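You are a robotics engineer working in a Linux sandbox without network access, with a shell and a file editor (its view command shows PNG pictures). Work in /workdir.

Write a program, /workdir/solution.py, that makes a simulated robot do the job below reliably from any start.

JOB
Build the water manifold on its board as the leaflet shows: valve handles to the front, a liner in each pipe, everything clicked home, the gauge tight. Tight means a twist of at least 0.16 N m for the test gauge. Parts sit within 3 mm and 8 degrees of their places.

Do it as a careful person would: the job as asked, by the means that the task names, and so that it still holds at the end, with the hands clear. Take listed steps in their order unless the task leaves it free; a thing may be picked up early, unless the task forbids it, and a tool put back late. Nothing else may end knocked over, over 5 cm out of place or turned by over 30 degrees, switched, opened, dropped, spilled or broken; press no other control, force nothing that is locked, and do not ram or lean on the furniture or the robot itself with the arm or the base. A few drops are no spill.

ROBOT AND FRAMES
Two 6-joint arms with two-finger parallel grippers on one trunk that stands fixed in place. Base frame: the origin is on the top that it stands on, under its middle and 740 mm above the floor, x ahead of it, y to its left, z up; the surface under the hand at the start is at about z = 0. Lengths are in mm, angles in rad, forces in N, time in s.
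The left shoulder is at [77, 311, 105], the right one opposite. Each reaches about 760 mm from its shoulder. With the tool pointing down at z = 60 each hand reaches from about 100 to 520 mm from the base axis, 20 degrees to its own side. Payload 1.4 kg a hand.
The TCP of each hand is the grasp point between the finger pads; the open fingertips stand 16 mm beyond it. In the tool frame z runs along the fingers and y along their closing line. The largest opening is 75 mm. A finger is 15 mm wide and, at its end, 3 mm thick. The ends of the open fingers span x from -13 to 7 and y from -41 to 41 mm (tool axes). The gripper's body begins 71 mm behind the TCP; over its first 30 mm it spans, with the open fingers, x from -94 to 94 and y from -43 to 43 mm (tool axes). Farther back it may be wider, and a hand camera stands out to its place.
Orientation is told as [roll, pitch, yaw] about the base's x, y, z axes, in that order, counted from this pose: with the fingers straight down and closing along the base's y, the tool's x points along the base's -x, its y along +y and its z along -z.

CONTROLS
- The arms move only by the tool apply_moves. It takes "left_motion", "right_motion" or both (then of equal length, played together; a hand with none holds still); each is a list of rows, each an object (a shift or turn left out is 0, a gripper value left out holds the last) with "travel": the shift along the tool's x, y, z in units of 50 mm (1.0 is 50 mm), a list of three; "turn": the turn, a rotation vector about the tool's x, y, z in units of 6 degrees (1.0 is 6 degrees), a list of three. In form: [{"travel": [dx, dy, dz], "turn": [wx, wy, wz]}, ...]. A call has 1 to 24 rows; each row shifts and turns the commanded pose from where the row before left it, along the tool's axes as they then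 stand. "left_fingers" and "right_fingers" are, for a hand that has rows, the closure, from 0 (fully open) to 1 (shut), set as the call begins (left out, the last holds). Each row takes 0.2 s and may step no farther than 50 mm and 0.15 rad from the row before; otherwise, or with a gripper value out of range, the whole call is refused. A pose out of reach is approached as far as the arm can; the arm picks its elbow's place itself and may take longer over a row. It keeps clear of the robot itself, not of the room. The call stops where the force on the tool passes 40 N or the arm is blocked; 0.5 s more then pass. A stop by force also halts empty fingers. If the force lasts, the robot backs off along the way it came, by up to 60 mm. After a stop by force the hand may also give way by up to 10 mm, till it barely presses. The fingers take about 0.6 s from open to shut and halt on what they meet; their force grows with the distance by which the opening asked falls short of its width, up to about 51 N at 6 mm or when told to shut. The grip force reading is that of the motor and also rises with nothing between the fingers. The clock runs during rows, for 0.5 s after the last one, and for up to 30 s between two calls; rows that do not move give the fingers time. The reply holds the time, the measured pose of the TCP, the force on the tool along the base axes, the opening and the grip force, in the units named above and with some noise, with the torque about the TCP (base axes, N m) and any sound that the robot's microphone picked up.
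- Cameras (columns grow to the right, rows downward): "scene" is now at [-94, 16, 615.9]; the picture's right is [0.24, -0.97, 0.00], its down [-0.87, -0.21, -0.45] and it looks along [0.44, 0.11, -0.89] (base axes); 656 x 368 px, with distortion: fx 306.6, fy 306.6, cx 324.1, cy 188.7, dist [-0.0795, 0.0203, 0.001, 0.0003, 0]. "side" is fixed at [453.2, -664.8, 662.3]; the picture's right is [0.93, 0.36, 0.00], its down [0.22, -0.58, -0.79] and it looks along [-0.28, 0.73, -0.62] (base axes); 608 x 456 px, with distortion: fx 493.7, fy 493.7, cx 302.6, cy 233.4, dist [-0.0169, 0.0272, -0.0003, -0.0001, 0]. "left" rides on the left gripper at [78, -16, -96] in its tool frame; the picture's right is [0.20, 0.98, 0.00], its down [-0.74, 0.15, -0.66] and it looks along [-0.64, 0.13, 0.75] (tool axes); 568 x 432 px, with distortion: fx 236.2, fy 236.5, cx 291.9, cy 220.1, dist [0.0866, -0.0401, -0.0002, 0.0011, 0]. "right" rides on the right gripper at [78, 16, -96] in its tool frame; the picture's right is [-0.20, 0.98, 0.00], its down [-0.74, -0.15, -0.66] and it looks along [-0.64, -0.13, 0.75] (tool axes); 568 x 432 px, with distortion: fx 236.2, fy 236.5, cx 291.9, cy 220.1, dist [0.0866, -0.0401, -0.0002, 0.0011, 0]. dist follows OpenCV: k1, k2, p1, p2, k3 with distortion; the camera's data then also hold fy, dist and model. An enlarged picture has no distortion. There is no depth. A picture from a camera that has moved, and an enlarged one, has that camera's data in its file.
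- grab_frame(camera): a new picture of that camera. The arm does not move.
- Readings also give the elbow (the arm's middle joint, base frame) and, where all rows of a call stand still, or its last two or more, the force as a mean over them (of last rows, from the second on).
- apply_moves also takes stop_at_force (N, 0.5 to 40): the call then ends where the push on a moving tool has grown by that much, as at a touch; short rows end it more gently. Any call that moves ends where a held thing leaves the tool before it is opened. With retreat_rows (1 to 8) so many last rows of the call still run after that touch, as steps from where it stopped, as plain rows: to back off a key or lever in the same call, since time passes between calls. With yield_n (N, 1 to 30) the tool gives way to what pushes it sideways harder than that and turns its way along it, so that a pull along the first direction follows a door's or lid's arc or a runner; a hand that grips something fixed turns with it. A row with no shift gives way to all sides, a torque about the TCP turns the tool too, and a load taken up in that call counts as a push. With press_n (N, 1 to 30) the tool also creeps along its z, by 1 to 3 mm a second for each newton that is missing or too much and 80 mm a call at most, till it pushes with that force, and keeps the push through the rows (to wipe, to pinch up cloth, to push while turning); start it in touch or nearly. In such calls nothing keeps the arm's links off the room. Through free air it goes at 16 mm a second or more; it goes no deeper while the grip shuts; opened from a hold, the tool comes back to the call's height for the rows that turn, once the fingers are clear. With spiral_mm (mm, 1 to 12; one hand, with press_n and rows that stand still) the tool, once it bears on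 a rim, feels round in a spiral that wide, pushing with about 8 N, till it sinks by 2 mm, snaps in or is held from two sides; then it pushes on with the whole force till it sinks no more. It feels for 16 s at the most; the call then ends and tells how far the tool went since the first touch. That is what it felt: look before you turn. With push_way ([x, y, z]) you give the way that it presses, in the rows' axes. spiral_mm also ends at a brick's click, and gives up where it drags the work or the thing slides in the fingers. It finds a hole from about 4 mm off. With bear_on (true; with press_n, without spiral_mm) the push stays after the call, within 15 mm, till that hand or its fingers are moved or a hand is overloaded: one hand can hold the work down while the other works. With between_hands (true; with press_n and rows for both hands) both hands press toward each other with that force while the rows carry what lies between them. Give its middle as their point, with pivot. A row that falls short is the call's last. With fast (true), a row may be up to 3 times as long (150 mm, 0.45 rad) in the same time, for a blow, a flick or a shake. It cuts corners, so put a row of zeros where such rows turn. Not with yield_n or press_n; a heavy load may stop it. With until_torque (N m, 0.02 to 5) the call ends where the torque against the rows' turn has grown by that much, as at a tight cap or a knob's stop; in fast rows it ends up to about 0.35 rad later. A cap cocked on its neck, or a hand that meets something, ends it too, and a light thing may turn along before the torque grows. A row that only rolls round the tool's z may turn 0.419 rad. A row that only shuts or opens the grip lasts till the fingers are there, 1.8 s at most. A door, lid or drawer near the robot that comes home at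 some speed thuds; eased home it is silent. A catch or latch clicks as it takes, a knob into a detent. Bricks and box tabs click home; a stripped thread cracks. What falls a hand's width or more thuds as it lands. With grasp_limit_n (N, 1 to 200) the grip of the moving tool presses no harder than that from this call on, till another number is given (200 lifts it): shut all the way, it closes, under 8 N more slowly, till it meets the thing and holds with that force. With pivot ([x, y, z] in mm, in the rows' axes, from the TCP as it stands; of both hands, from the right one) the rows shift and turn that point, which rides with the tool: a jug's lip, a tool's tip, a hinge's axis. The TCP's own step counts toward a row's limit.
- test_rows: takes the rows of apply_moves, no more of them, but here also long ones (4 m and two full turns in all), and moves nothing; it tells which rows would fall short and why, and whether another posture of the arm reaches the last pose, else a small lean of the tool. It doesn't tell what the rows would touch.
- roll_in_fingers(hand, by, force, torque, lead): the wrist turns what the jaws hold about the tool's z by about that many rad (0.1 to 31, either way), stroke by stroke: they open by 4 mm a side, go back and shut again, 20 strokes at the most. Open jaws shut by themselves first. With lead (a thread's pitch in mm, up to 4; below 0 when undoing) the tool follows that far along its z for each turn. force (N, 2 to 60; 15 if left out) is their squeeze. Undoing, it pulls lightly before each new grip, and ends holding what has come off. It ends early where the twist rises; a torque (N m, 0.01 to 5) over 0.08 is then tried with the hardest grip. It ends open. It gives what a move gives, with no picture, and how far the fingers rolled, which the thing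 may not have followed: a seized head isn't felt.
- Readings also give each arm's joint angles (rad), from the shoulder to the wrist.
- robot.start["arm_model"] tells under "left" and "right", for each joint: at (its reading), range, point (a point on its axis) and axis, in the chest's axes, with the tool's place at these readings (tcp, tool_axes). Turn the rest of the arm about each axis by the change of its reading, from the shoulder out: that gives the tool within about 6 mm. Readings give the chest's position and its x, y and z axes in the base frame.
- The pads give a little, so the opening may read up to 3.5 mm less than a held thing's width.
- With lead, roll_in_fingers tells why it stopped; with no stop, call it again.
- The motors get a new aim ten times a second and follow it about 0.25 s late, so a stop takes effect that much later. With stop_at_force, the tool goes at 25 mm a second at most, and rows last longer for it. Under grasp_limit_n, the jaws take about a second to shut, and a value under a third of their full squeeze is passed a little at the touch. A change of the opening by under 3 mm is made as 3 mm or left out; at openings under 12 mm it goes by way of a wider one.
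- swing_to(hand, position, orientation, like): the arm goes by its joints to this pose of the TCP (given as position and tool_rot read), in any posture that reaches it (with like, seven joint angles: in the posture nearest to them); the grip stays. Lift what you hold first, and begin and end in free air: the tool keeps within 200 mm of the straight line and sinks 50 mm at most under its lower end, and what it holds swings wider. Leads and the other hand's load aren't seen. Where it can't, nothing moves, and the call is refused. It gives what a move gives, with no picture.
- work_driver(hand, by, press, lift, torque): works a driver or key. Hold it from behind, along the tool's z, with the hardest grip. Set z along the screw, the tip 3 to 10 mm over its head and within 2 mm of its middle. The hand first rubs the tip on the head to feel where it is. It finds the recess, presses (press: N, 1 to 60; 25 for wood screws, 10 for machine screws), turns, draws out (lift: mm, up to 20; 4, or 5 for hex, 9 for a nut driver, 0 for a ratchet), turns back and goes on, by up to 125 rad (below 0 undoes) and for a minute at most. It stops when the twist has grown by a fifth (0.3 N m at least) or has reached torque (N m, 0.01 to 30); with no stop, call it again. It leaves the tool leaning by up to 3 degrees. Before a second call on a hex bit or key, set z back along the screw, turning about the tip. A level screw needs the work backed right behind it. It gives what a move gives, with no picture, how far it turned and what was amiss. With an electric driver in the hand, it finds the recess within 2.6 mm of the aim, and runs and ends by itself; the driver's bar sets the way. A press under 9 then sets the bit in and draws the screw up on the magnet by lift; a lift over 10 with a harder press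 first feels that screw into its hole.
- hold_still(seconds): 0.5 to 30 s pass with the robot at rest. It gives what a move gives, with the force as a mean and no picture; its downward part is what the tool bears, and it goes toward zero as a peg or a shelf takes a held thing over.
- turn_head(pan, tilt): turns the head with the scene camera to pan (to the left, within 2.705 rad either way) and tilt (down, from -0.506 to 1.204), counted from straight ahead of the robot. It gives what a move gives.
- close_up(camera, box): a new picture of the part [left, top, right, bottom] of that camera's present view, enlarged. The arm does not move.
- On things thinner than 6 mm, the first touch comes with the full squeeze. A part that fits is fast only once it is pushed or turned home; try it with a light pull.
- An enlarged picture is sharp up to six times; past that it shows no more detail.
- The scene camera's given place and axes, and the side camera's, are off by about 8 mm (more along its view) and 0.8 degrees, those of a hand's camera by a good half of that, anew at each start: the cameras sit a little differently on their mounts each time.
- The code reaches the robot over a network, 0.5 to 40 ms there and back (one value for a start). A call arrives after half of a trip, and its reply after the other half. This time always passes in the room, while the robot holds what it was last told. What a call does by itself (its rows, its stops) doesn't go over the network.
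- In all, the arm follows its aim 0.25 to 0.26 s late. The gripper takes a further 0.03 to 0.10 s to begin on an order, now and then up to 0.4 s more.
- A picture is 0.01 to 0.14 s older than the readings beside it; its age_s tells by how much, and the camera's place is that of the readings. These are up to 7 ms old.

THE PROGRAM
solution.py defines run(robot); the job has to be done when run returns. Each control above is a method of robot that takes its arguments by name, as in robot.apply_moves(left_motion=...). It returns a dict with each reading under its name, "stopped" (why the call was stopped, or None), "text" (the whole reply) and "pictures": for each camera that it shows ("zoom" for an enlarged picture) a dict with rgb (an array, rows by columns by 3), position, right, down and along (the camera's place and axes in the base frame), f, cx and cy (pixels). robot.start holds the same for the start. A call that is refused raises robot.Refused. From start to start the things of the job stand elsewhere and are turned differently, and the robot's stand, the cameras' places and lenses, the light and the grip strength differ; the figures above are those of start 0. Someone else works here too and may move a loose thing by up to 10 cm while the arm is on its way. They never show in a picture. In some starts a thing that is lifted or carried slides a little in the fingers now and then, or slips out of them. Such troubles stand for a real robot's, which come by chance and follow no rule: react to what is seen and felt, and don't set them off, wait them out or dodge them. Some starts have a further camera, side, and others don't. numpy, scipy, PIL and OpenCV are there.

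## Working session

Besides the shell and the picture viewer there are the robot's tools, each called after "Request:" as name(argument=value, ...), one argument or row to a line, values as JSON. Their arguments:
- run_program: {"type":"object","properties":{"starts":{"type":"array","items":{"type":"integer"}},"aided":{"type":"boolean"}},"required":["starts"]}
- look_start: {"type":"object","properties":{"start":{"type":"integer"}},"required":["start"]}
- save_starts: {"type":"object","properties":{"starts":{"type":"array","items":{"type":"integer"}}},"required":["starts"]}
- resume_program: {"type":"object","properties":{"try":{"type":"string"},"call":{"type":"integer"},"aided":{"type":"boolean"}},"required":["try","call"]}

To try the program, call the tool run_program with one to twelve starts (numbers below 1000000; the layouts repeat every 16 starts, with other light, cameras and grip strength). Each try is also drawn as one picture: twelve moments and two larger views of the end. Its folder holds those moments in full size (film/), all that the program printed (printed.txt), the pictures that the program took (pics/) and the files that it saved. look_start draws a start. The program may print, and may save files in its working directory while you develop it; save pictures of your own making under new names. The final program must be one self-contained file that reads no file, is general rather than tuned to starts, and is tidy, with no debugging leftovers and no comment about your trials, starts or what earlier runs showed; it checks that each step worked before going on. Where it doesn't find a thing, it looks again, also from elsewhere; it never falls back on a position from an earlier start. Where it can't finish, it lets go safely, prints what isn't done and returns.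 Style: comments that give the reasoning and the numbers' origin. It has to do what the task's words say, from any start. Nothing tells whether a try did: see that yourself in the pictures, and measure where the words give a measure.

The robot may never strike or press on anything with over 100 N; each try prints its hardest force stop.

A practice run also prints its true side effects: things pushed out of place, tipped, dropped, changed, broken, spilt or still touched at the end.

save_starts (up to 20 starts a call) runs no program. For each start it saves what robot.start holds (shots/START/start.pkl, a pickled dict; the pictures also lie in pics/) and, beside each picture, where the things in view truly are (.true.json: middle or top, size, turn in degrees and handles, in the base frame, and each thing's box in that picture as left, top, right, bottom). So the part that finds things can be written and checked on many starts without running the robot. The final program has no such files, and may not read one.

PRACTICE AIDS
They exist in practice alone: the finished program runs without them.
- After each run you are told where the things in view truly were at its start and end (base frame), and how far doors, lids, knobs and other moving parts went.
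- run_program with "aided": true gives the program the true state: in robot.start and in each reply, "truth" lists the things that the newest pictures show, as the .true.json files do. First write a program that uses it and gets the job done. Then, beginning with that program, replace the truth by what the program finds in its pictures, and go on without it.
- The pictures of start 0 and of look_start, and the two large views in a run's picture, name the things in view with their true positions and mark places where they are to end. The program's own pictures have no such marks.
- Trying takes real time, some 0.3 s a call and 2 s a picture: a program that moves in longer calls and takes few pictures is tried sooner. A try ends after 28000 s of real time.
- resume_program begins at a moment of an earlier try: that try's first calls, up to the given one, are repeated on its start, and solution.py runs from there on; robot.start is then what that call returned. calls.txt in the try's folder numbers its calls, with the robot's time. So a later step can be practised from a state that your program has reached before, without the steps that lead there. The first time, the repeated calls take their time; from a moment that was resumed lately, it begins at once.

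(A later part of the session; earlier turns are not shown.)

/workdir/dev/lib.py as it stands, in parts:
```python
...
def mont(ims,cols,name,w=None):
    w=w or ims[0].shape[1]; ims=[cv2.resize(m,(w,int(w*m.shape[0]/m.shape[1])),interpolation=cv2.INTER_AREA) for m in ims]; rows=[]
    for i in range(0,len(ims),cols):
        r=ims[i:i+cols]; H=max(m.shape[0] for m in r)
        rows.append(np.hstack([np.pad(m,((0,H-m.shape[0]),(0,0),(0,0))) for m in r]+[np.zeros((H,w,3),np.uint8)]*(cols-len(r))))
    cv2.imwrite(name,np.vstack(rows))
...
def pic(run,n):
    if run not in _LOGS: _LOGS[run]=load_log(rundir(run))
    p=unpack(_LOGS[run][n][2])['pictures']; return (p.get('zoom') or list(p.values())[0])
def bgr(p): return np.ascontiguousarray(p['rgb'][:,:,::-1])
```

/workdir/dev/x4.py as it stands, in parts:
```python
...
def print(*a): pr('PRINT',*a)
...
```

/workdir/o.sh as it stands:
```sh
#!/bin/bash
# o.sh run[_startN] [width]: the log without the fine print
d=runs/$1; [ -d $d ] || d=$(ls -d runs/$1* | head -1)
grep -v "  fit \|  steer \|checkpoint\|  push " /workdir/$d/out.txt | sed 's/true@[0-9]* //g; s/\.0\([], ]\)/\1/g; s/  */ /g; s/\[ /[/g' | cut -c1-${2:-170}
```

```bash
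cd /workdir && cat src/e_room.py src/c_kin.py; nproc
```

```text
# ---------------------------------------------------------------------------------------------
# Keeping clear of things
# ---------------------------------------------------------------------------------------------

# Postures: raised above everything, and peering down beside the shoulder (both at any turn of the
# shoulder); and leaning out to the back, where the arm hides next to nothing from the head.
RAISED = np.array([-0.1, 1.3, 0.9, np.pi / 2, 0.0])
PEERING = np.array([-0.1, 1.95, 1.45, np.pi / 2, 0.0])
PARKED = np.array([-2.25, 0.6, 0.7, 0.55, np.pi / 2, 0.0])


class Room:
    """The height of all that stands on the table, as one arm has to keep clear of it."""
    CELL = 2.0
    CORNER = np.array([-560.0, -1000.0])
    WIDENINGS = np.array([0, 2, 4, 6, 10, 14, 20, 28])
    LOOSE_TOP = 66.0    # of the tallest loose thing, which someone may have put anywhere

    def __init__(self, world, hand, without=()):
        self.world, self.hand = world, hand
        frames = world.frames()
        solids = [carry(frames[name][0], solid.corners) for name, thing in world.things.items()
                  if name in frames and name not in without and thing.parent not in (hand, *without[1:]) for solid in thing.shape.solids]
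        for arm in set(SIDE) - {hand, *without}:
            poses = links(arm, world.true_posture(arm))
            solids += [carry(poses[link], shape.corners()) for link, shape in world.body[arm]]
        # The head's mast with its foot, and the other shoulder, with the room that the robot keeps round them.
        solids += [56 * circle(12) + [0, 0, 70], np.array([(x, y, 900.0) for x in (-220, 30) for y in (-42, 42)]),
                   70 * circle(12) + arm_base(hand)[:3, 3] * [1, -1, 0] + 220 * UP]
        heights = np.zeros((1000, 600), np.float32)
        for corners in sorted(solids, key=lambda c: c[:, 2].max()):
            outline = cv2.convexHull(np.int32((corners[:, :2] - self.CORNER) / self.CELL * 16))
            cv2.fillConvexPoly(heights, outline, float(corners[:, 2].max()), shift=4)
        # Beyond the job's own area there is the wall ahead, and higher furniture to the sides.
        x, y = (self.CORNER[i] + self.CELL * np.arange(n) for i, n in enumerate(heights.shape[::-1]))
        aside = abs(y - frames['board'][0][1, 3]) > 590
        heights[aside] = np.maximum(heights[aside], 230)
        heights[:, x > 600] = 900
        layers = [heights]
        for more in np.diff(self.WIDENINGS):
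            size = int(2 * more / self.CELL) + 1
            layers.append(cv2.dilate(layers[-1], cv2.getStructuringElement(cv2.MORPH_ELLIPSE, (size, size))))
        self.heights = np.stack(layers, -1).reshape(-1, len(layers))

    def cells(self, points):
        cell = np.clip(np.rint((points[..., :2] - self.CORNER) / self.CELL).astype(int), 0, [599, 999])
        return cell[..., 1] * 600 + cell[..., 0]

    def tops(self, points):
        return self.heights[self.cells(points), 0]

    def gaps(self, points, floor=0.0):
        """How far points are from anything, up to the last widening; below 0 inside it."""
        cell = self.cells(points)
        gaps = np.full(cell.shape, float(self.WIDENINGS[-1]))
        near = points[..., 2] < self.heights[cell, -1] + self.WIDENINGS[-1]
        gaps[near] = np.minimum(points[near][:, 2:] - self.heights[cell[near]], self.WIDENINGS + 1).max(-1)
        return np.minimum(gaps, points[..., 2] - floor)

    def clearance(self, q, opening, load=None, floor=0.0):
        """For each true posture, the least gap at the fingertips and that at all the rest.

        The load is a held shape with its pose in the tool; it counts with the fingertips.
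        """
        poses = links(self.hand, q)
        fingers = np.vstack([self.world.things[f'{self.hand} finger {sign}'].shape.skin(9)
                             + [0, sign * opening / 2, 0] for sign in (-1, 1)])
        tips = fingers[fingers[:, 2] > -16]
        if load:
            tips = np.vstack([tips, carry(load[1], load[0].skin(12))])
        rest = [carry(poses[6], fingers[fingers[:, 2] <= -16])]
        rest += [carry(poses[link], shape.skin(16 if link == 6 else 26))
                 for link, shape in self.world.body[self.hand] if link > 2]
        gaps = self.gaps(np.concatenate(rest, 1), floor).min(1)
        # The hand against its own arm's foot, shoulder and upper arm, taken as rods with round ends.
        near = length(poses[6][:, :2, 3] - arm_base(self.hand)[:2, 3]) < 260
        guarded = np.vstack([tips, fingers, self.world.guarded[self.hand].skin(14)])
        for link, top, radius in ((0, 105, 35), (1, 48, 46), (1, 264, 38)):
            own = carry(inverse(poses[link][near]) @ poses[6][near], guarded)
            own[..., 2] -= np.clip(own[..., 2], 0, top)
            gaps[near] = np.minimum(gaps[near], length(own).min(1) - radius)
        for link, shape in self.world.body[self.hand][:2]:
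            points = carry(poses[link], shape.skin(26))
            away = length(points[..., :2] - arm_base(self.hand)[:2, 3]) > 95
            gaps = np.minimum(gaps, self.gaps(points).min(1, where=away, initial=99))
        return self.gaps(carry(poses[6], tips), floor).min(1), gaps

    def route(self, start, goal, opening, load=None):
        """Postures that lead from start to goal in straight joint moves, or None.

        A moving arm strays by a centimetre or so, hence 18 mm of room, less only near the ends.
        """
        def gap(q):
            return np.minimum(*self.clearance(q, opening, load, self.LOOSE_TOP))

        ends = np.array([start, goal])
        end_points, end_gaps = tool_pose(self.hand, ends)[:, :3, 3], gap(ends)

        def free(a, b):
            q = np.linspace(a, b, int(abs(b - a).max() / 0.025) + 2)
            from_ends = length(tool_pose(self.hand, q)[:, None, :3, 3] - end_points)
            return np.all(gap(q) >= np.minimum(18, (end_gaps - 2.5 + 0.2 * from_ends).min(1)))

        if free(start, goal):
            return [goal]
        random = self.world.random
        for stray in (0.15, 0.3, 0.6, 0.3, 0.6):
            # Leaning the upper arm back and opening the elbow and the wrist all raise the hand.
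            nodes = start + np.clip(random.uniform(-0.5, 1.5, (60, 1)), 0, 1) * (goal - start)
            nodes += stray * (random.normal(size=(60, 6)) * 0.6 - np.array([0, 1, 0.5, 0.7, 0, 0]) * random.uniform(0, 2, (60, 1)))
            nodes[:3] = [np.r_[yaw, RAISED] for yaw in (*ends[:, 0], -1.9)]
            nodes = np.vstack([ends, nodes[(joint_room(nodes) > 0.05) & (abs(nodes[:, 4] - np.pi / 2) < 1.3) & (gap(nodes) >= 20)]])
            costs = length((nodes[:, None] - nodes) * [1, 1, 1, 0.6, 0.5, 0.3]) + 0.05
            checked = set()
            for _ in range(80):
                before = dijkstra(costs, indices=1, return_predecessors=True)[1]
                if before[0] < 0:
                    break
                path = [0]
                while path[-1] != 1:
                    path.append(before[path[-1]])
                for leg in zip(path, path[1:]):
                    if leg not in checked and not free(*nodes[list(leg)]):
                        costs[leg] = costs[leg[::-1]] = 0
                        break
                    checked.add(leg)
                else:
                    return list(nodes[path[1:]])
        return None


# ---------------------------------------------------------------------------------------------
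# Kinematics. Link lengths and ranges are those of robot.start['arm_model'].
# ---------------------------------------------------------------------------------------------

SIDE = {'left': -1, 'right': 1}
JOINT_LOW = np.array([-2.583, -1.536, 0.035, -1.536, 0.035, -2.059])
JOINT_HIGH = np.array([3.019, 2.059, 3.054, 1.536, 3.107, 2.059])
WRIST_TO_TCP = spin(1, np.pi / 2) @ shift(44, 0, 166.3)
FOREARM, FOREARM_BEND = np.hypot(245, 60), np.arctan2(60, 245)
FINGERS_DOWN = spin(1, np.pi)
STIFFNESS = np.array([80e3, 80e3, 80e3, 10e3, 10e3, 10e3])     # N mm per rad, measured by pressing


def arm_base(hand):
    return shift(60, -300 * SIDE[hand])


def links(hand, q):
    """The frames of the six links and of the tool, for one posture or a stack of them."""
    side = SIDE[hand]
    turret = arm_base(hand) @ spin(2, side * q[..., 0])
    upper = turret @ shift(20, 0, 105) @ spin(1, q[..., 1])
    fore = upper @ shift(0, 0, 264) @ spin(1, q[..., 2] - np.pi / 2)
    wrist = fore @ shift(245, 0, 60) @ spin(1, q[..., 3])
    fork = wrist @ shift(74) @ spin(2, side * (np.pi / 2 - q[..., 4]))
    flange = fork @ spin(0, side * q[..., 5])
    return turret, upper, fore, wrist, fork, flange, flange @ WRIST_TO_TCP


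def tool_pose(hand, q):
    return links(hand, q)[-1]


def jacobian(hand, q, point=np.zeros(3)):
    """How the tool moves and turns at a point for each joint: six twists, as columns."""
    side, frames = SIDE[hand], links(hand, q)[:6]
    axes = np.stack([sign * pose[..., :3, axis] for pose, axis, sign
                     in zip(frames, (2, 1, 1, 1, 2, 0), (side, 1, 1, 1, -side, side))], -1)
    levers = point[..., None] - np.stack([pose[..., :3, 3] for pose in frames], -1)
    return np.concatenate([np.cross(axes, levers, axis=-2), axes], -2)


def give(hand, q, force):
    """How far beyond a posture the joints must be aimed for the TCP to exert a force."""
    return force @ jacobian(hand, q, tool_pose(hand, q)[..., :3, 3])[..., :3, :] / STIFFNESS


def posture(hand, pose):
    """The joint angles for a tool pose or a stack of them, elbow up; NaN beyond the arm's length."""
    side = SIDE[hand]
    flange = inverse(arm_base(hand)) @ pose @ inverse(WRIST_TO_TCP)
    x, y, z = np.moveaxis(flange[..., :3, 3], -1, 0)
    yaw = np.arctan2(y, x)
    rot = spin(2, -yaw) @ flange
    dip = np.arctan2(-rot[..., 2, 0], rot[..., 0, 0])
    dip = wrap(dip - np.pi / 2) + np.pi / 2
    out, up = np.hypot(x, y) - 20 - 74 * np.cos(dip), z - 105 + 74 * np.sin(dip)
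    cosine = (out ** 2 + up ** 2 - 264 ** 2 - FOREARM ** 2) / (2 * 264 * FOREARM)
    bend = np.arccos(np.where(abs(cosine) <= 1, cosine, np.nan))
    shoulder = np.arctan2(out, up) - np.arctan2(FOREARM * np.sin(bend), 264 + FOREARM * cosine)
    elbow = bend + FOREARM_BEND
    return np.stack([side * yaw, shoulder, elbow, dip + np.pi / 2 - shoulder - elbow,
                     np.pi / 2 - side * np.arcsin(np.clip(rot[..., 1, 0], -1, 1)),
                     side * np.arctan2(-rot[..., 1, 2], rot[..., 1, 1])], -1)


def joint_room(q):
    """How far a posture is from the nearest joint limit or from the stretched elbow."""
    room = np.minimum(np.minimum(q - JOINT_LOW, JOINT_HIGH - q).min(-1), (q[..., 2] - FOREARM_BEND) / 3)
    return np.nan_to_num(room, nan=-1.0)


def weight_torques(hand, q):
    """The joints' load (N m) from about 1 kg each at the elbow, the wrist and the palm."""
    frames, twists = links(hand, q), jacobian(hand, q)
    torques = np.zeros(q.shape)
    for joints, pose in ((2, frames[2]), (3, frames[3]), (6, frames[6] @ shift(-44, 0, -100))):
        rise = twists[..., 2, :] + twists[..., 3, :] * pose[..., 1, 3:] - twists[..., 4, :] * pose[..., 0, 3:]
        torques[..., :joints] -= 0.01 * rise[..., :joints]
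    return torques


def read_posture(reply, hand):
    """The posture from the tool's reading, which has finer steps than the joints' own."""
    roll, pitch, yaw = reply[hand + '_tool_rot']
    pose = shift(*reply[hand + '_position']) @ spin(2, yaw) @ spin(1, pitch) @ spin(0, roll) @ FINGERS_DOWN
    fine, coarse = posture(hand, pose), np.delete(reply[hand + '_joint angles'], 2)
    return fine if np.all(abs(fine - coarse) < 0.02) else coarse

2
```

```bash
cd /workdir && ./o.sh 039_start29 150 | awk '$1>=271' | grep -v " sight \| cross " | head -120; ls runs/039_start29/state_* | tr '\n' ' ' | sed 's/runs.039_start29.//g'
```

```text
271 410 HOME blue valve off [0.4 0.3 -1. 4.8 5.9 5.4] [249, 141, 94] yaw -90 tilt 0 z [61, 127] est [248.8 136.4 93.4]
271 410 plan white valve left 0.45 pitch 5 bar [371, 347, 33] yaw -77 tilt 0 z [0, 66] est [371.4 342.3 32.9]
273 413 plan white valve left 1.75 pitch 0 bar [371, 347, 33] yaw -77 tilt 0 z [0, 66] est [381.3 339.5 33. ]
275 418 plan white valve left 1.48 pitch 5 bar [371, 347, 33] yaw -77 tilt 0 z [0, 66] est [371.8 340.3 33. ]
277 423 plan white valve left 0.47 pitch 5 bar [371, 347, 33] yaw -77 tilt 0 z [0, 66] est [370.9 342. 33. ]
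283 432 >> apply_moves stopped in row 4 (left hand): the held thing left the tool; the commanded pose is now the measured one
283 432 PRINT Trying again: the white valve slipped out of the fingers.
285 433 plan white valve left 0.44 pitch 5 bar [381, 255, 12] yaw -53 tilt 90 z [-5, 29] est [370.9 342. 33. ]
298 455 looked again white valve ('table', array([399.44, 270.04, 14.87, -1.01, -1.6 , 1.81]), '[381, 255, 12] yaw -53 tilt 90 z [-5, 29] est [376.4 2
298 455 plan white valve left 0.05 pitch 89 table [381, 255, 12] yaw -53 tilt 90 z [-5, 29] est [376.4 245.7 16.8]
302 485 plan white valve left 15.54 pitch 80 table [381, 255, 12] yaw -53 tilt 90 z [-5, 29] est [378.1 247.2 15.6]
305 497 plan white valve left 15.52 pitch 85 table [381, 255, 12] yaw -53 tilt 90 z [-5, 29] est [379.9 246.8 13.5]
312 516 picked white valve width 38 hold [-0. 1.4 0.5 0.8 0.4 -1.1]
321 528 lowered off [0.8 2.1 -0.9 -13.1 9.5 -0.7]
325 532 plan white valve left 0.02 pitch 24 table [384, 229, 12] yaw 6 tilt 90 z [-5, 29] est [378.8 247.9 35.2]
328 537 plan white valve left 6.82 pitch 50 bar [384, 229, 12] yaw 6 tilt 90 z [-5, 29] est [463.3 246.3 73. ]
339 562 looked again white valve ('table', array([374.83, 251.3 , 13.4 , 0.38, -2.14, 2.15]), '[384, 229, 12] yaw 6 tilt 90 z [-5, 29] est [384.4 219.
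339 562 plan white valve left 0.05 pitch 91 table [384, 229, 12] yaw 6 tilt 90 z [-5, 29] est [384.4 219.2 11.7]
343 597 plan white valve right 11.14 pitch 40 table [384, 229, 12] yaw 6 tilt 90 z [-5, 29] est [384.3 219.8 15.4]
352 648 >> apply_moves right hand out of reach, approached as far as the arm can: row 14 (row 14: the arm is stretched; short by 29 mm and 0.07 rad)
353 649 >> apply_moves right hand out of reach, approached as far as the arm can: row 1 (row 1: the arm is stretched; short by 37 mm and 0.087 rad)
360 649 looked again white valve ('table', array([480.6 , -19.57, 34.72, 1.45, -0.21, 0.25]), '[384, 229, 12] yaw 6 tilt 90 z [-5, 29] est [475.1 -52.
360 649 plan white valve right 0.25 pitch 83 table [384, 229, 12] yaw 6 tilt 90 z [-5, 29] est [475.1 -52.6 36.7]
373 698 looked again white valve ('table', array([461.83, 246.53, 19.27, -0.82, -1.15, -1.19]), '[384, 229, 12] yaw 6 tilt 90 z [-5, 29] est [454.1 27
373 698 plan white valve left 0.24 pitch 75 table [384, 229, 12] yaw 6 tilt 90 z [-5, 29] est [454.1 279. 22.1]
385 754 looked again white valve ('table', array([330.48, 203.67, 1.46, 0.9 , 0.58, 2.01]), '[384, 229, 12] yaw 6 tilt 90 z [-5, 29] est [358.1 201. 2
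385 754 plan white valve left 0.05 pitch 50 table [384, 229, 12] yaw 6 tilt 90 z [-5, 29] est [358.1 201. 20.2]
389 786 plan white valve right 11.02 pitch 45 table [384, 229, 12] yaw 6 tilt 90 z [-5, 29] est [386.1 219.8 15.7]
396 822 PRINT Trying again: the white valve cannot be made out.
398 831 plan white valve left 0.05 pitch 89 table [384, 229, 12] yaw 6 tilt 90 z [-5, 29] est [386.3 219.4 14.7]
405 855 PRINT Trying again: no grasp takes the white valve to its place.
407 870 plan white valve left 0.05 pitch 108 table [384, 229, 12] yaw 6 tilt 90 z [-5, 29] est [394. 217.9 -0.5]
410 871 plan white valve right 11.15 pitch 45 table [384, 229, 12] yaw 6 tilt 90 z [-5, 29] est [387. 223.6 13.5]
427 928 looked again white valve ('table', array([523.18, 78.45, 58.97, -0.87, -0.47, 1.09]), '[384, 229, 12] yaw 6 tilt 90 z [-5, 29] est [497.2 85.4
427 928 plan white valve left 0.84 pitch 37 table [384, 229, 12] yaw 6 tilt 90 z [-5, 29] est [497.2 85.4 79. ]
440 985 looked again white valve ('table', array([448.76, 170.28, 42.53, 1.31, -1.22, 1.29]), '[384, 229, 12] yaw 6 tilt 90 z [-5, 29] est [452.7 137.
440 985 plan white valve left 0.13 pitch 93 table [384, 229, 12] yaw 6 tilt 90 z [-5, 29] est [452.7 137.8 35. ]
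453 1043 looked again white valve ('table', array([539.02, -16.22, 80.62, 0.81, -0.42, -0.89]), '[384, 229, 12] yaw 6 tilt 90 z [-5, 29] est [514.9 -2
453 1043 plan white valve right 1.29 pitch 20 table [384, 229, 12] yaw 6 tilt 90 z [-5, 29] est [514.9 -26. 101.8]
467 1101 looked again white valve ('table', array([493.17, 259.87, 61.41, -1.25, 0.93, 1.6 ]), '[384, 229, 12] yaw 6 tilt 90 z [-5, 29] est [483.4 289
467 1101 plan white valve left 0.51 pitch 78 table [384, 229, 12] yaw 6 tilt 90 z [-5, 29] est [483.4 289.2 74.3]
479 1154 looked again white valve ('table', array([324.41, 199.01, 10.17, 0.99, 0.5 , 2.21]), '[384, 229, 12] yaw 6 tilt 90 z [-5, 29] est [352.6 197.
479 1154 plan white valve left 0.05 pitch 50 table [384, 229, 12] yaw 6 tilt 90 z [-5, 29] est [352.6 197.4 28.2]
483 1182 PRINT Trying again: no grasp takes the white valve to its place.
485 1194 plan white valve left 0.05 pitch 90 table [384, 229, 12] yaw 6 tilt 90 z [-5, 29] est [384.2 220.3 18.1]
488 1197 plan white valve right 11.13 pitch 45 table [384, 229, 12] yaw 6 tilt 90 z [-5, 29] est [387.3 221.7 15. ]
495 1233 plan white valve right 8.69 pitch 40 table [384, 229, 12] yaw 6 tilt 90 z [-5, 29] est [386.7 221. 15.7]
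503 1248 picked white valve width 37.6 hold [0.7 1. 0.5 -0.8 0.3 8.9]
507 1256 PRINT Trying again: the white valve or its seat cannot be made out.
511 1260 PRINT Trying again: the white valve or its seat cannot be made out.
515 1264 PRINT Trying again: the white valve or its seat cannot be made out.
519 1268 PRINT Trying again: the white valve or its seat cannot be made out.
523 1273 PRINT Trying again: the white valve or its seat cannot be made out.
527 1278 PRINT Trying again: the white valve or its seat cannot be made out.
531 1283 PRINT Trying again: the white valve or its seat cannot be made out.
535 1287 PRINT Trying again: the white valve or its seat cannot be made out.
539 1292 PRINT Trying again: the white valve or its seat cannot be made out.
540 1294 PRINT Stopping: the white valve could not be fitted.
543 1296 PRINT While clearing up: the white valve or its seat cannot be made out.
547 1315 PRINT Not fitted: white valve, orange valve, red pipe, blue pipe, white pipe, orange pipe, red liner, blue liner, white liner, orange liner, 
547 1315 END cpu 875
state_013.pkl state_023.pkl state_044.pkl state_053.pkl state_073.pkl state_082.pkl state_108.pkl state_118.pkl state_200.pkl state_209.pkl state_235.pkl state_244.pkl state_271.pkl state_285.pkl state_312.pkl state_398.pkl state_407.pkl state_485.pkl state_503.pkl state_508.pkl state_512.pkl state_516.pkl state_520.pkl state_524.pkl state_528.pkl state_532.pkl state_536.pkl state_540.pkl 
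```

```bash
cd /workdir && cat src/d_see.py
```

```text
# ---------------------------------------------------------------------------------------------
# Pictures
# ---------------------------------------------------------------------------------------------

class Lens:
    def __init__(self, picture):
        self.focal = np.array([picture['f'], picture.get('fy', picture['f'])])
        self.centre = np.array([picture['cx'], picture['cy']])
        self.bend = np.array(picture.get('dist', np.zeros(5)), float)
        self.size = np.array(picture['rgb'].shape[1::-1])

    def pixels(self, points):
        """Where points given in the camera's axes show, by OpenCV's lens model."""
        depth = np.maximum(points[..., 2], 5.0)
        a, b = points[..., 0] / depth, points[..., 1] / depth
        k1, k2, p1, p2, k3 = self.bend
        if k1:
            rr = np.minimum(a * a + b * b, 2.6)     # the polynomial folds back beyond the corners
            radial = 1 + rr * (k1 + rr * (k2 + rr * k3))
            a, b = (a * radial + 2 * p1 * a * b + p2 * (rr + 2 * a * a),
                    b * radial + 2 * p2 * a * b + p1 * (rr + 2 * b * b))
        return np.stack([a, b], -1) * self.focal + self.centre

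    def shows(self, points, border=4):
        pixels = self.pixels(points)
        return (points[..., 2] > 20) & np.all((pixels > border) & (pixels < self.size - 1 - border), -1)


class View(Lens):
    """A picture, and the maps that the models are matched against."""
    TURNS = 8   # edge directions told apart

    def __init__(self, camera, picture, table_colour):
        super().__init__(picture)
        self.camera = camera
        self.rgb = cv2.GaussianBlur(picture['rgb'].astype(np.float32), (0, 0), 0.7) / np.float32(table_colour)
        self.maps = {}      # in whole hundredths, to save memory
        self.heeded = 1     # which pixels count for their colour

    def changed_since(self, earlier):
        """This view with colours only where it differs by more than noise from an earlier, like picture."""
        change = abs(np.log((self.rgb + 0.2) / (earlier + 0.2))).max(2)
        view = copy(self)
        view.heeded, view.maps = cv2.dilate(np.uint8(cv2.blur(change, (3, 3)) > 0.1), np.ones((3, 3))), {}
        return view

    def look_up(self, maps, layer, pixels):
        """Values of a stack of maps at these pixels; nothing outside the picture."""
        u, v = np.rint(pixels[..., 0]).astype(int), np.rint(pixels[..., 1]).astype(int)
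        inside = (u >= 0) & (v >= 0) & (u < self.size[0]) & (v < self.size[1])
        return maps[layer, v * inside, u * inside] * (inside * np.float32(0.01))

    def colour_maps(self, blur):
        """For each colour, how well the pixels fit its ranges."""
        if 'colour' not in self.maps:
            hue, saturation, value = cv2.split(cv2.cvtColor(self.rgb, cv2.COLOR_RGB2HSV))
            hue[hue > 300] -= 360
            self.maps['colour'] = [
                np.uint8(100 * self.heeded * within(saturation, saturations, 0.08) * within(value, values, 0.15)
                         * (within(hue, hues, 4) if hues else 1)) for hues, saturations, values in COLOURS.values()]
        if ('colour', blur) not in self.maps:
            self.maps['colour', blur] = np.array([cv2.GaussianBlur(m, (0, 0), blur / 2) for m in self.maps['colour']])
        return self.maps['colour', blur]

    def colour_distance(self, colour, pixels):
        """How far these pixels are from a patch of a colour with a sharp outline."""
        if ('distance', colour) not in self.maps:
            there = (self.colour_maps(2)[colour] > 50) & (self.edge_maps(2).max(0) > 30)
            self.maps['distance', colour] = cv2.distanceTransform(np.uint8(~there), cv2.DIST_L2, 3)
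        return 100 * self.look_up(self.maps['distance', colour][None], 0, pixels)

    def edge_maps(self, blur):
        """For each direction, the nearness to an edge, less what clutter there gives by chance."""
        if 'edge' not in self.maps:
            # On this scale an edge is about as strong in a shadow as in the light.
            tone = cv2.GaussianBlur(100 * np.log(self.rgb + np.float32(0.5)), (0, 0), 0.7)
            du, dv = (cv2.Sobel(tone, cv2.CV_32F, *order) for order in ((1, 0), (0, 1)))
            channel = (du * du + dv * dv).argmax(2)[..., None]
            du, dv = (np.take_along_axis(d, channel, 2)[..., 0] for d in (du, dv))
            found = cv2.Canny((8 * du).astype(np.int16), (8 * dv).astype(np.int16), 70, 130, L2gradient=True) > 0
            turn = np.arctan2(dv, du) * self.TURNS / np.pi
            self.maps['edge'] = [np.uint8(~found | (abs((turn - i + 4) % self.TURNS - 4) > 0.9)) for i in range(self.TURNS)]
        if ('edge', blur) not in self.maps:
            distances = [cv2.distanceTransform(m, cv2.DIST_L2, 3) for m in self.maps['edge']]
            near = [100 * np.exp(-0.5 * (np.minimum(d, 5 * blur) / blur) ** 2) for d in distances]
            self.maps['edge', blur] = np.rint([m - 0.7 * cv2.blur(m, (int(8 * blur) | 1,) * 2) for m in near]).astype(np.int8)
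        return self.maps['edge', blur]

    def score(self, pixels, normals, spots, colours, blur):
        """How well edge samples and colour spots lie, for each of a stack of guesses."""
        blur = 2 ** int(np.clip(round(np.log2(blur)), 0, 4))
        turn = np.rint(np.arctan2(normals[..., 1], normals[..., 0]) * self.TURNS / np.pi).astype(int) % self.TURNS
        total = self.look_up(self.edge_maps(blur), turn, pixels).sum(-1) / max(1, pixels.shape[-2])
        if len(colours):
            total = total + 0.5 * self.look_up(self.colour_maps(blur), colours, spots).mean(-1)
        return total

    def edges_across(self, pixels, normals, reach):
        """Offsets and strengths of the three best edges across each sample, within reach."""
        steps = np.arange(-np.ceil(reach) - 2, np.ceil(reach) + 2.1, 0.5)
        across = pixels[:, None] + steps[:, None] * normals[:, None]
        profile = 0
        for aside in (-1.2, 0, 1.2):
            at = (across + aside * normals[:, None, ::-1] * [1, -1]).astype(np.float32)
            profile = profile + cv2.remap(self.rgb, at, None, cv2.INTER_LINEAR, borderMode=cv2.BORDER_REPLICATE) / 3
        # Plain values place an edge without bias; its strength is taken against the local level.
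        slope = length(profile[:, 4:] - profile[:, :-4])
        level = 0.5 + profile.mean((1, 2))[:, None]
        slope *= 100 / level
        before, here, after = slope[:, :-2], slope[:, 1:-1], slope[:, 2:]
        strength = np.where((here > before) & (here >= after) & (here > 4.5), here, 0)
        offset = steps[3:-3] + 0.25 * (before - after) / np.minimum(before - 2 * here + after, -1e-6)
        best = np.argsort(-strength, axis=1)[:, :3]
        return np.take_along_axis(offset, best, 1), np.take_along_axis(strength, best, 1)


def within(values, limits, soft):
    return np.clip(np.minimum(values - limits[0], limits[1] - values) / soft + 1, 0, 1)


class Samples:
    """What should show of some things in a view, and how it moves with the filter's errors."""

    def __init__(self, world, view, names, state):
        frames = world.frames(state)
        camera, camera_moves = frames[view.camera + ' camera']
        to_camera, eye = inverse(camera), camera[:3, 3]
        points, directions, tags, owners = [], [], [], []
        for i, name in enumerate(names):
            pose = frames[name][0]
            edges, spots = world.things[name].shape.seen_from((inverse(pose) @ camera)[:3, 3])
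            points.append(carry(pose, np.vstack([edges[:, :3], spots[:, :3]])))
            directions.append(np.vstack([edges[:, 3:6] @ pose[:3, :3].T, 0 * spots[:, :3]]))
            tags.append(np.r_[edges[:, 6] + 1000 * i, -1 - spots[:, 3]])
            owners.append(np.full(len(tags[-1]), i))
        points, directions, tags, owners = (np.concatenate(a) for a in (points, directions, tags, owners))
        self.possible = np.bincount(owners[tags >= 0], minlength=len(names))
        keep = np.flatnonzero(view.shows(carry(to_camera, points)))
        for name, shape, pose, grow in world.screens(frames, view.camera):
            other = keep[owners[keep] != (names.index(name) if name in names else -1)]
            hidden = shape.hides((inverse(pose) @ camera)[:3, 3], carry(inverse(pose), points[other]), grow)
            keep = np.setdiff1d(keep, other[hidden])
        points, directions, tags, owners = points[keep], directions[keep], tags[keep].astype(int), owners[keep]

        local = carry(to_camera, points)
        pixels = view.pixels(local)
        slope = np.stack([(view.pixels(local + 0.01 * axis) - pixels) / 0.01 for axis in camera[:3, :3]], -1)
        per_twist = np.concatenate([slope, np.cross(points[:, None], slope)], -1)
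        moves = np.zeros((len(points), 2, len(state)))
        for i, name in enumerate(names):
            moves[owners == i] = per_twist[owners == i] @ (frames[name][1] - camera_moves)
        along = (slope @ directions[..., None])[..., 0]
        scale = view.focal[0] / length(points - eye)
        edge, spot = (tags >= 0) & (length(along) > 0.15 * scale), tags < 0
        self.pixels, self.moves, self.scale = pixels[edge], moves[edge], scale[edge]
        self.normals = unit(along[edge])[:, ::-1] * [-1, 1]
        self.edge, self.owner = tags[edge], owners[edge]
        self.spots, self.spot_moves = pixels[spot], moves[spot]
        self.colours, self.spot_owner = -1 - tags[spot], owners[spot]


# ---------------------------------------------------------------------------------------------
# The world: one Kalman filter over the arms' errors, the cameras' mounts and the things' poses
# ---------------------------------------------------------------------------------------------

class Thing:
    def __init__(self, shape, slot):
        self.shape, self.slot = shape, slot
        self.parent = None          # 'table', a hand or another thing; None while not found
        self.pose = np.eye(4)       # in the parent's frame


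class World:
    # An arm's errors: per joint a fixed offset and a bending under the arm's weight (rad per N m),
    # the place of its foot, and per joint a rest that changes as the arm moves.
    OFFSET = np.array([0.03, 0.03, 0.03, 0.03, 0.03, 0.03])
    BENDING = np.array([0.0, 0.004, 0.007, 0.025, 0.025, 0.02])
    FOOT = np.array([7.0, 7.0, 7.0])
    DRIFT = np.array([0.007, 0.007, 0.007, 0.01, 0.01, 0.01])
    HAND_MOUNT = (4, 2.5, 4, 0.008, 0.008, 0.008)
    HEAD_MOUNT = (8, 8, 12, 0.014, 0.014, 0.014)

    def __init__(self):
        self.state, self.cover = np.zeros(0), np.zeros((0, 0))
        self.things, self.slots = {}, {}
        self.q, self.opening = {}, {}
        self.head = np.eye(4)
        self.random = np.random.default_rng(0)
        self.slots['scene camera'] = self.add_errors(self.HEAD_MOUNT)
        for hand, side in SIDE.items():
            self.slots[hand] = self.add_errors(np.r_[self.OFFSET, self.BENDING, self.FOOT, self.DRIFT])
            self.slots[hand + ' camera'] = self.add_errors(self.HAND_MOUNT)
            for sign in (-1, 1):
                self.things[f'{hand} finger {sign}'] = Thing(finger_shape(sign), None)
        self.body = {hand: [(1, link_shape((-28, 28), 32, (-25, 295))), (2, link_shape((-40, 280), 38, (-10, 95))),
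                            (3, link_shape((-35, 100), 38, (-35, 35))), (3, link_shape((42, 106), 32, (30, 100))),
                            (0, post_shape(52, 140)), (6, palm_shape()), (6, camera_shape(side))]
                     for hand, side in SIDE.items()}
        self.guarded = {hand: guarded_shape(side) for hand, side in SIDE.items()}

    def add_errors(self, spread):
        n = len(self.state)
        self.state = np.r_[self.state, np.zeros(len(spread))]
        self.cover = np.pad(self.cover, (0, len(spread)))
        self.cover[n:, n:] = np.diag(np.square(spread))
        return slice(n, len(self.state))

    def add(self, name, shape):
        self.things[name] = Thing(shape, self.add_errors(np.zeros(6)))

    def put(self, name, parent, pose, spread):
        """Sets a thing anew, with the doubt along and about its own axes."""
        thing = self.things[name]
        thing.parent, thing.pose = parent, pose
        self.state[thing.slot] = self.cover[thing.slot] = self.cover[:, thing.slot] = 0
        self.doubt(thing.slot, spread)

    def doubt(self, slot, spread):
        self.cover[slot, slot] += np.diag(np.square(spread))

    def age(self):
        """Picture after picture repeats the models' errors, so the filter must not grow ever surer."""
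        for name, thing in self.things.items():
            if thing.slot and name != 'board':
                self.doubt(thing.slot, (0.3, 0.3, 0, 0, 0, 0.002) if thing.parent == 'table' else (0.05, 0.05, 0.05, 0, 0, 0))

    def note(self, reply):
        """Takes in the arms' readings. The drift is forgotten over about half a radian of travel."""
        for hand in SIDE:
            q = read_posture(reply, hand)
            travel = length(q - self.q.get(hand, q))
            if hand not in self.q or self.has_moved(hand, q):
                self.q[hand] = q
                keep, drift = np.exp(-travel / 0.5), slice(self.slots[hand].stop - 6, self.slots[hand].stop)
                self.state[drift] *= keep
                self.cover[drift] *= keep
                self.cover[:, drift] *= keep
                self.doubt(drift, self.DRIFT * np.sqrt(1 - keep ** 2))
            self.opening[hand] = reply[hand + '_gripper_width']
            for sign in (-1, 1):
                finger = self.things[f'{hand} finger {sign}']
                finger.parent, finger.pose = hand, shift(y=sign * self.opening[hand] / 2)

    def has_moved(self, hand, q):
        """Whether a reading differs from the last by more than its last digits."""
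        step = as_six(inverse(tool_pose(hand, self.q[hand])) @ tool_pose(hand, q))
        return length(step[:3]) > 0.25 or length(step[3:]) > 0.003

    def error_map(self, hand, q):
        """True less read joint angles, per unit of each of the arm's errors."""
        moves = jacobian(hand, q, tool_pose(hand, q)[..., :3, 3]) * np.repeat([1, 300], 3)[:, None]
        back = np.swapaxes(moves, -1, -2)
        # The damping keeps the foot's share finite where the arm is stretched out.
        foot = back @ np.linalg.inv(moves @ back + 15 ** 2 * np.eye(6))[..., :3]
        each = np.eye(6) + 0 * moves
        return np.concatenate([each, each * weight_torques(hand, q)[..., None], foot, each], -1)

    def true_posture(self, hand, q=None):
        q = self.q[hand] if q is None else q
        return q + self.error_map(hand, q) @ self.state[self.slots[hand]]

    def read_for(self, hand, true):
        """The reading at which the arm truly has this posture."""
        q = true
        for _ in range(2):
            q = q + true - self.true_posture(hand, q)
        return q

    def frames(self, state=None):
        """For each hand, camera and found thing: its pose, and its twist per unit of each error."""
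        state = self.state if state is None else state
        frames = {'table': (np.eye(4), np.zeros((6, len(state))))}

        def hang(name, parent, pose, slot):
            pose, moves = frames[parent][0] @ pose, frames[parent][1].copy()
            if slot:
                pose = pose @ nudge(state[slot])
                moves[:, slot] += twist_map(pose)
            frames[name] = pose, moves

        hang('scene camera', 'table', self.head, self.slots['scene camera'])
        for hand, side in SIDE.items():
            errors = self.error_map(hand, self.q[hand])
            q = self.q[hand] + errors @ state[self.slots[hand]]
            frames[hand] = tool_pose(hand, q), np.zeros((6, len(state)))
            frames[hand][1][:, self.slots[hand]] = jacobian(hand, q) @ errors
            mount = shift(78, 16.3 * side, -96.3) @ spin(2, 0.2044 * side) @ spin(1, -0.7152) @ spin(2, np.pi / 2)
            hang(hand + ' camera', hand, mount, self.slots[hand + ' camera'])
        waiting = [name for name, thing in self.things.items() if thing.parent]
        for name in waiting:
            thing = self.things[name]
            if thing.parent in frames:
                hang(name, thing.parent, thing.pose, thing.slot)
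            elif thing.parent in waiting:
                waiting.append(name)
        return frames

    def pose(self, name):
        return self.frames()[name][0]

    def skin(self, name):
        return self.things[name].shape.skin(16)

    def spread(self, name, other, point):
        """Standard deviations of one frame against another, at a point, in base axes."""
        frames = self.frames()
        moves = twist_map(shift(*-point)) @ (frames[name][1] - frames[other][1])
        return np.sqrt(np.maximum(np.diag(moves @ self.cover @ moves.T), 0))

    def screens(self, frames, camera=None):
        """All that may hide something from a camera: name, shape, pose and a margin for its outline."""
        for name, thing in self.things.items():
            if name in frames:
                yield name, thing.shape, frames[name][0], -0.15 if thing.slot else 0.7
        for hand in SIDE:
            poses = links(hand, self.true_posture(hand))
            for link, shape in self.body[hand][:-1 if hand == camera else None]:
                yield hand, shape, poses[link], 2.0

    def root(self):
        """A matrix whose columns are independent errors of one standard deviation each."""
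        scale = np.sqrt(np.maximum(np.diag(self.cover), 1e-18))
        values, vectors = np.linalg.eigh(self.cover / np.outer(scale, scale))
        keep = values > 1e-9
        return scale[:, None] * vectors[:, keep] * np.sqrt(values[keep])

    def rough_fit(self, view, samples, root):
        """Searches the errors that move the picture most, by breeding the best guesses."""
        few = self.random.permutation(len(samples.pixels))[:160]
        some = self.random.permutation(len(samples.spots))[:70]
        moves, spot_moves = samples.moves[few] @ root, samples.spot_moves[some] @ root
        values, vectors = np.linalg.eigh(np.tensordot(moves, moves, ((0, 1), (0, 1))) / len(few))
        largest = np.flatnonzero(values > 0.5)[::-1][:8]
        ways, sway = vectors.T[largest], np.sqrt(values[largest])
        if not len(sway) or sway[0] < 1.5:
            return np.zeros(root.shape[1])
        moves, spot_moves = moves @ ways.T, spot_moves @ ways.T
        blur = np.clip(sway[0] / 3, 2, 12)
        guesses = 1.3 * self.random.normal(size=(2500, len(sway)))
        guesses[0] = 0
        while True:
            score = view.score(samples.pixels[few] + np.tensordot(guesses, moves, (1, 2)), samples.normals[few],
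                               samples.spots[some] + np.tensordot(guesses, spot_moves, (1, 2)), samples.colours[some], blur)
            best = guesses[np.argsort(0.004 * np.sum(guesses ** 2, 1) - score)[:40]]
            if blur < 1.2:
                return best[0] @ ways
            jitter = self.random.normal(size=(600, len(sway))) * np.minimum(0.6, 0.5 * blur / sway)
            guesses = np.vstack([best, np.tile(best, (15, 1)) + jitter])
            blur *= 0.75

    def fit(self, view, names):
        """Matches these things' edges in a view, without changing the filter."""
        root = self.root()
        samples = Samples(self, view, names, self.state)
        if len(samples.pixels) < 10:
            return Match(names)
        errors = self.rough_fit(view, samples, root)
        for reach in (5, 3.5, 2.5, 2):
            samples = Samples(self, view, names, self.state + root @ errors)
            if len(samples.pixels) < 10:
                return Match(names)
            # Pixel noise plus the models' own error; samples of one edge share the latter.
            noise = np.hypot(0.35, 0.12 * samples.scale)
            shared = np.sqrt(np.maximum(1, np.bincount(samples.edge)[samples.edge] / 2))
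            offsets, strengths = view.edges_across(samples.pixels, samples.normals, reach * max(1, noise.mean()))
            rows = np.einsum('ni,nij->nj', samples.normals, samples.moves) @ root
            step = np.zeros(len(errors))
            for width in np.array([1.2, 0.9, 0.7]) * reach:
                misses = (offsets - (rows @ step)[:, None]) / (width * noise[:, None])
                trust = np.minimum(strengths / 12, 1) / (1 + misses ** 2) ** 2
                pick = np.arange(len(trust)), trust.argmax(1)
                weights = trust[pick] / noise ** 2 / shared
                normal = rows.T @ (rows * weights[:, None]) + np.eye(len(errors))
                step = np.linalg.solve(normal, rows.T @ (weights * offsets[pick]) - errors)
            errors = errors + step
        match = Match(names)
        match.state, match.cover = self.state + root @ errors, root @ np.linalg.solve(normal, root.T)
        match.strain = length(errors)
        misses = offsets[pick] - rows @ step
        hit = (strengths[pick] > 0) & (abs(misses) < 2.2 * noise)
        tint = view.look_up(view.colour_maps(1), samples.colours, samples.spots)
        for i, name in enumerate(names):
            edges, spots = samples.owner == i, samples.spot_owner == i
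            match.shown[name] = edges.sum() / max(1, samples.possible[i])
            match.edges[name] = hit[edges].sum() / (edges.sum() + 2)
            match.colour[name] = (tint[spots].sum() + 0.5) / (spots.sum() + 1)
        match.samples, match.hit, match.misses = samples, hit, misses
        return match

    def accept(self, match):
        self.state, self.cover = match.state, match.cover

    def observe_height(self, name, point, height):
        """Takes in that this point of a thing lies so high."""
        row = (twist_map(shift(*-point)) @ self.frames()[name][1])[2]
        gain = self.cover @ row / (row @ self.cover @ row + 0.7 ** 2)
        self.state, self.cover = self.state + gain * (height - point[2]), self.cover - np.outer(gain, row @ self.cover)

    def scan(self, view, shape, places, turns, step, count):
        """The best few poses among turns at places `step` apart: by colour first, then by edges too."""
        to_camera, centre = inverse(self.pose(view.camera + ' camera')), shape.middle()
        middles = carry(to_camera, places + carry(turns, centre[None]).mean(0))
        keep = np.zeros(len(places), bool)
        for colour in np.unique(shape.spots[:, 3]).astype(int):
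            spots = shape.spots[shape.spots[:, 3] == colour, :3]
            if len(spots) > 0.2 * len(shape.spots):
                reach = (np.median(length(spots - centre)) + step) * view.focal[0] / middles[:, 2]
                keep |= view.colour_distance(colour, view.pixels(middles)) < reach
        places, outlines = places[keep & view.shows(middles)], {}
        poses, scores, top = [np.zeros((0, 4, 4))], [np.zeros(0)], 0
        for batch in np.array_split(turns, min(len(turns), len(turns) * len(places) // 40000 + 1)):
            guesses = (shift(*places.T)[:, None] @ batch).reshape(-1, 4, 4)
            local = to_camera @ guesses
            middles, eyes = carry(local, centre[None])[:, 0], inverse(local)[:, :3, 3]
            # Poses that are seen from about the same side and distance share one outline.
            kinds = np.rint(2.5 * unit(eyes)) @ [1, 8, 64] + 512 * np.rint(np.log2(length(middles)))
            shown = view.shows(middles)
            for kind in np.unique(kinds[shown]):
                group = np.flatnonzero(shown & (kinds == kind))
                if kind not in outlines:
                    outlines[kind] = [self.random.permutation(rows) for rows in shape.seen_from(eyes[group].mean(0))]
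                edges, spots = outlines[kind][0][:70], outlines[kind][1][:24]
                if len(spots) < 3:
                    continue
                blur = max(1, 0.5 * step * view.focal[0] / length(middles[group]).mean())
                colours = spots[:, 3].astype(int)
                tint = view.look_up(view.colour_maps(2), colours[:8], view.pixels(carry(local[group], spots[:8, :3])))
                group = group[tint.mean(1) > 0.25]
                for few, least in ((14, 0.25), (70, 0.3)):
                    pixels = view.pixels(carry(local[group], edges[:few, :3]))
                    along = view.pixels(carry(local[group], edges[:few, :3] + 0.1 * edges[:few, 3:6])) - pixels
                    score = view.score(pixels, along[..., ::-1] * [-1, 1],
                                       view.pixels(carry(local[group], spots[:few // 3, :3])), colours[:few // 3], blur)
                    least = max(least, 0.5 * max(top, score.max(initial=0)))
                    group, score = group[score > least], score[score > least]
                top = max(top, score.max(initial=0))
                poses.append(guesses[group])
                scores.append(score)
        poses, scores, found = np.concatenate(poses), np.concatenate(scores), []
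        middles = carry(poses, centre[None])[:, 0]
        while len(found) < count and np.any(scores > 0):
            best = scores.argmax()
            found.append((scores[best], poses[best]))
            along_x, _, along_z = np.sum(poses[:, :3, :3] * poses[best, :3, :3], 1).T
            scores[(along_z > 0.75) & (shape.is_round | (along_x > 0.25)) & (length(middles - middles[best]) < 3 * step)] = 0
        return found


class Match:
    """The outcome of a fit: for each thing the shares of it in view, of edges met and of right colour."""

    def __init__(self, names):
        self.shown, self.edges, self.colour = (dict.fromkeys(names, 0.0) for _ in range(3))
        self.state = self.cover = None
        self.strain = 0.0   # how far the fit moved the filter, in standard deviations

    def merit(self, name):
        return self.edges[name] + 0.5 * self.colour[name] + 0.6 * self.shown[name] - 0.02 * self.strain

    def good(self, name):
        """Whether a thing that was searched for is there. Glare may wash out some of its colour."""
        edges, colour = self.edges[name], self.colour[name]
        return self.shown[name] > 0.25 and (min(edges, colour) > 0.45 or (edges > 0.75 and colour > 0.3))

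    def sound(self, name):
        """Whether a thing is where it was expected. In a shadow its edges may make up for its colour."""
        return self.shown[name] > 0.12 and self.edges[name] + 0.5 * min(self.colour[name], 0.55) > 0.72
```

```bash
cd /workdir && cat > dev/t40.py <<'E'
from lib import *
R='039_start29'
ims=[]
for n in (288,301,304,327,333,342):
    try:
        p=pic(R,n); m=bgr(p); cv2.putText(m,str(n),(5,25),0,0.9,(0,0,255),2); ims.append(m)
    except Exception as e: print(n,e)
mont(ims,3,'/workdir/tmp_a.png',560)
E
cd dev && OMP_NUM_THREADS=1 python3 t40.py; cd ..; grep -n "" runs/039_start29/calls.txt | sed -n '283,345p' | cut -c1-70 | grep -i "grab\|close" | tr '\n' ';'
```

```text
288:288 435.4 s grab_frame;289:289 444.8 s close_up;292:292 455.1 s grab_frame;293:293 455.2 s close_up;294:294 455.2 s close_up;295:295 455.3 s close_up;296:296 455.3 s close_up;297:297 455.3 s close_up;298:298 455.3 s close_up;301:301 484.8 s grab_frame;302:302 492.5 s close_up;304:304 497.2 s grab_frame;305:305 505.2 s close_up;312:312 515.5 s grab_frame;314:314 520.2 s grab_frame;327:327 537.2 s grab_frame;328:328 545.0 s close_up;330:330 549.6 s grab_frame;333:333 562.0 s grab_frame;334:334 562.2 s close_up;335:335 562.2 s close_up;336:336 562.2 s close_up;337:337 562.3 s close_up;338:338 562.3 s close_up;339:339 562.3 s close_up;342:342 597.1 s grab_frame;343:343 604.3 s close_up;
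```

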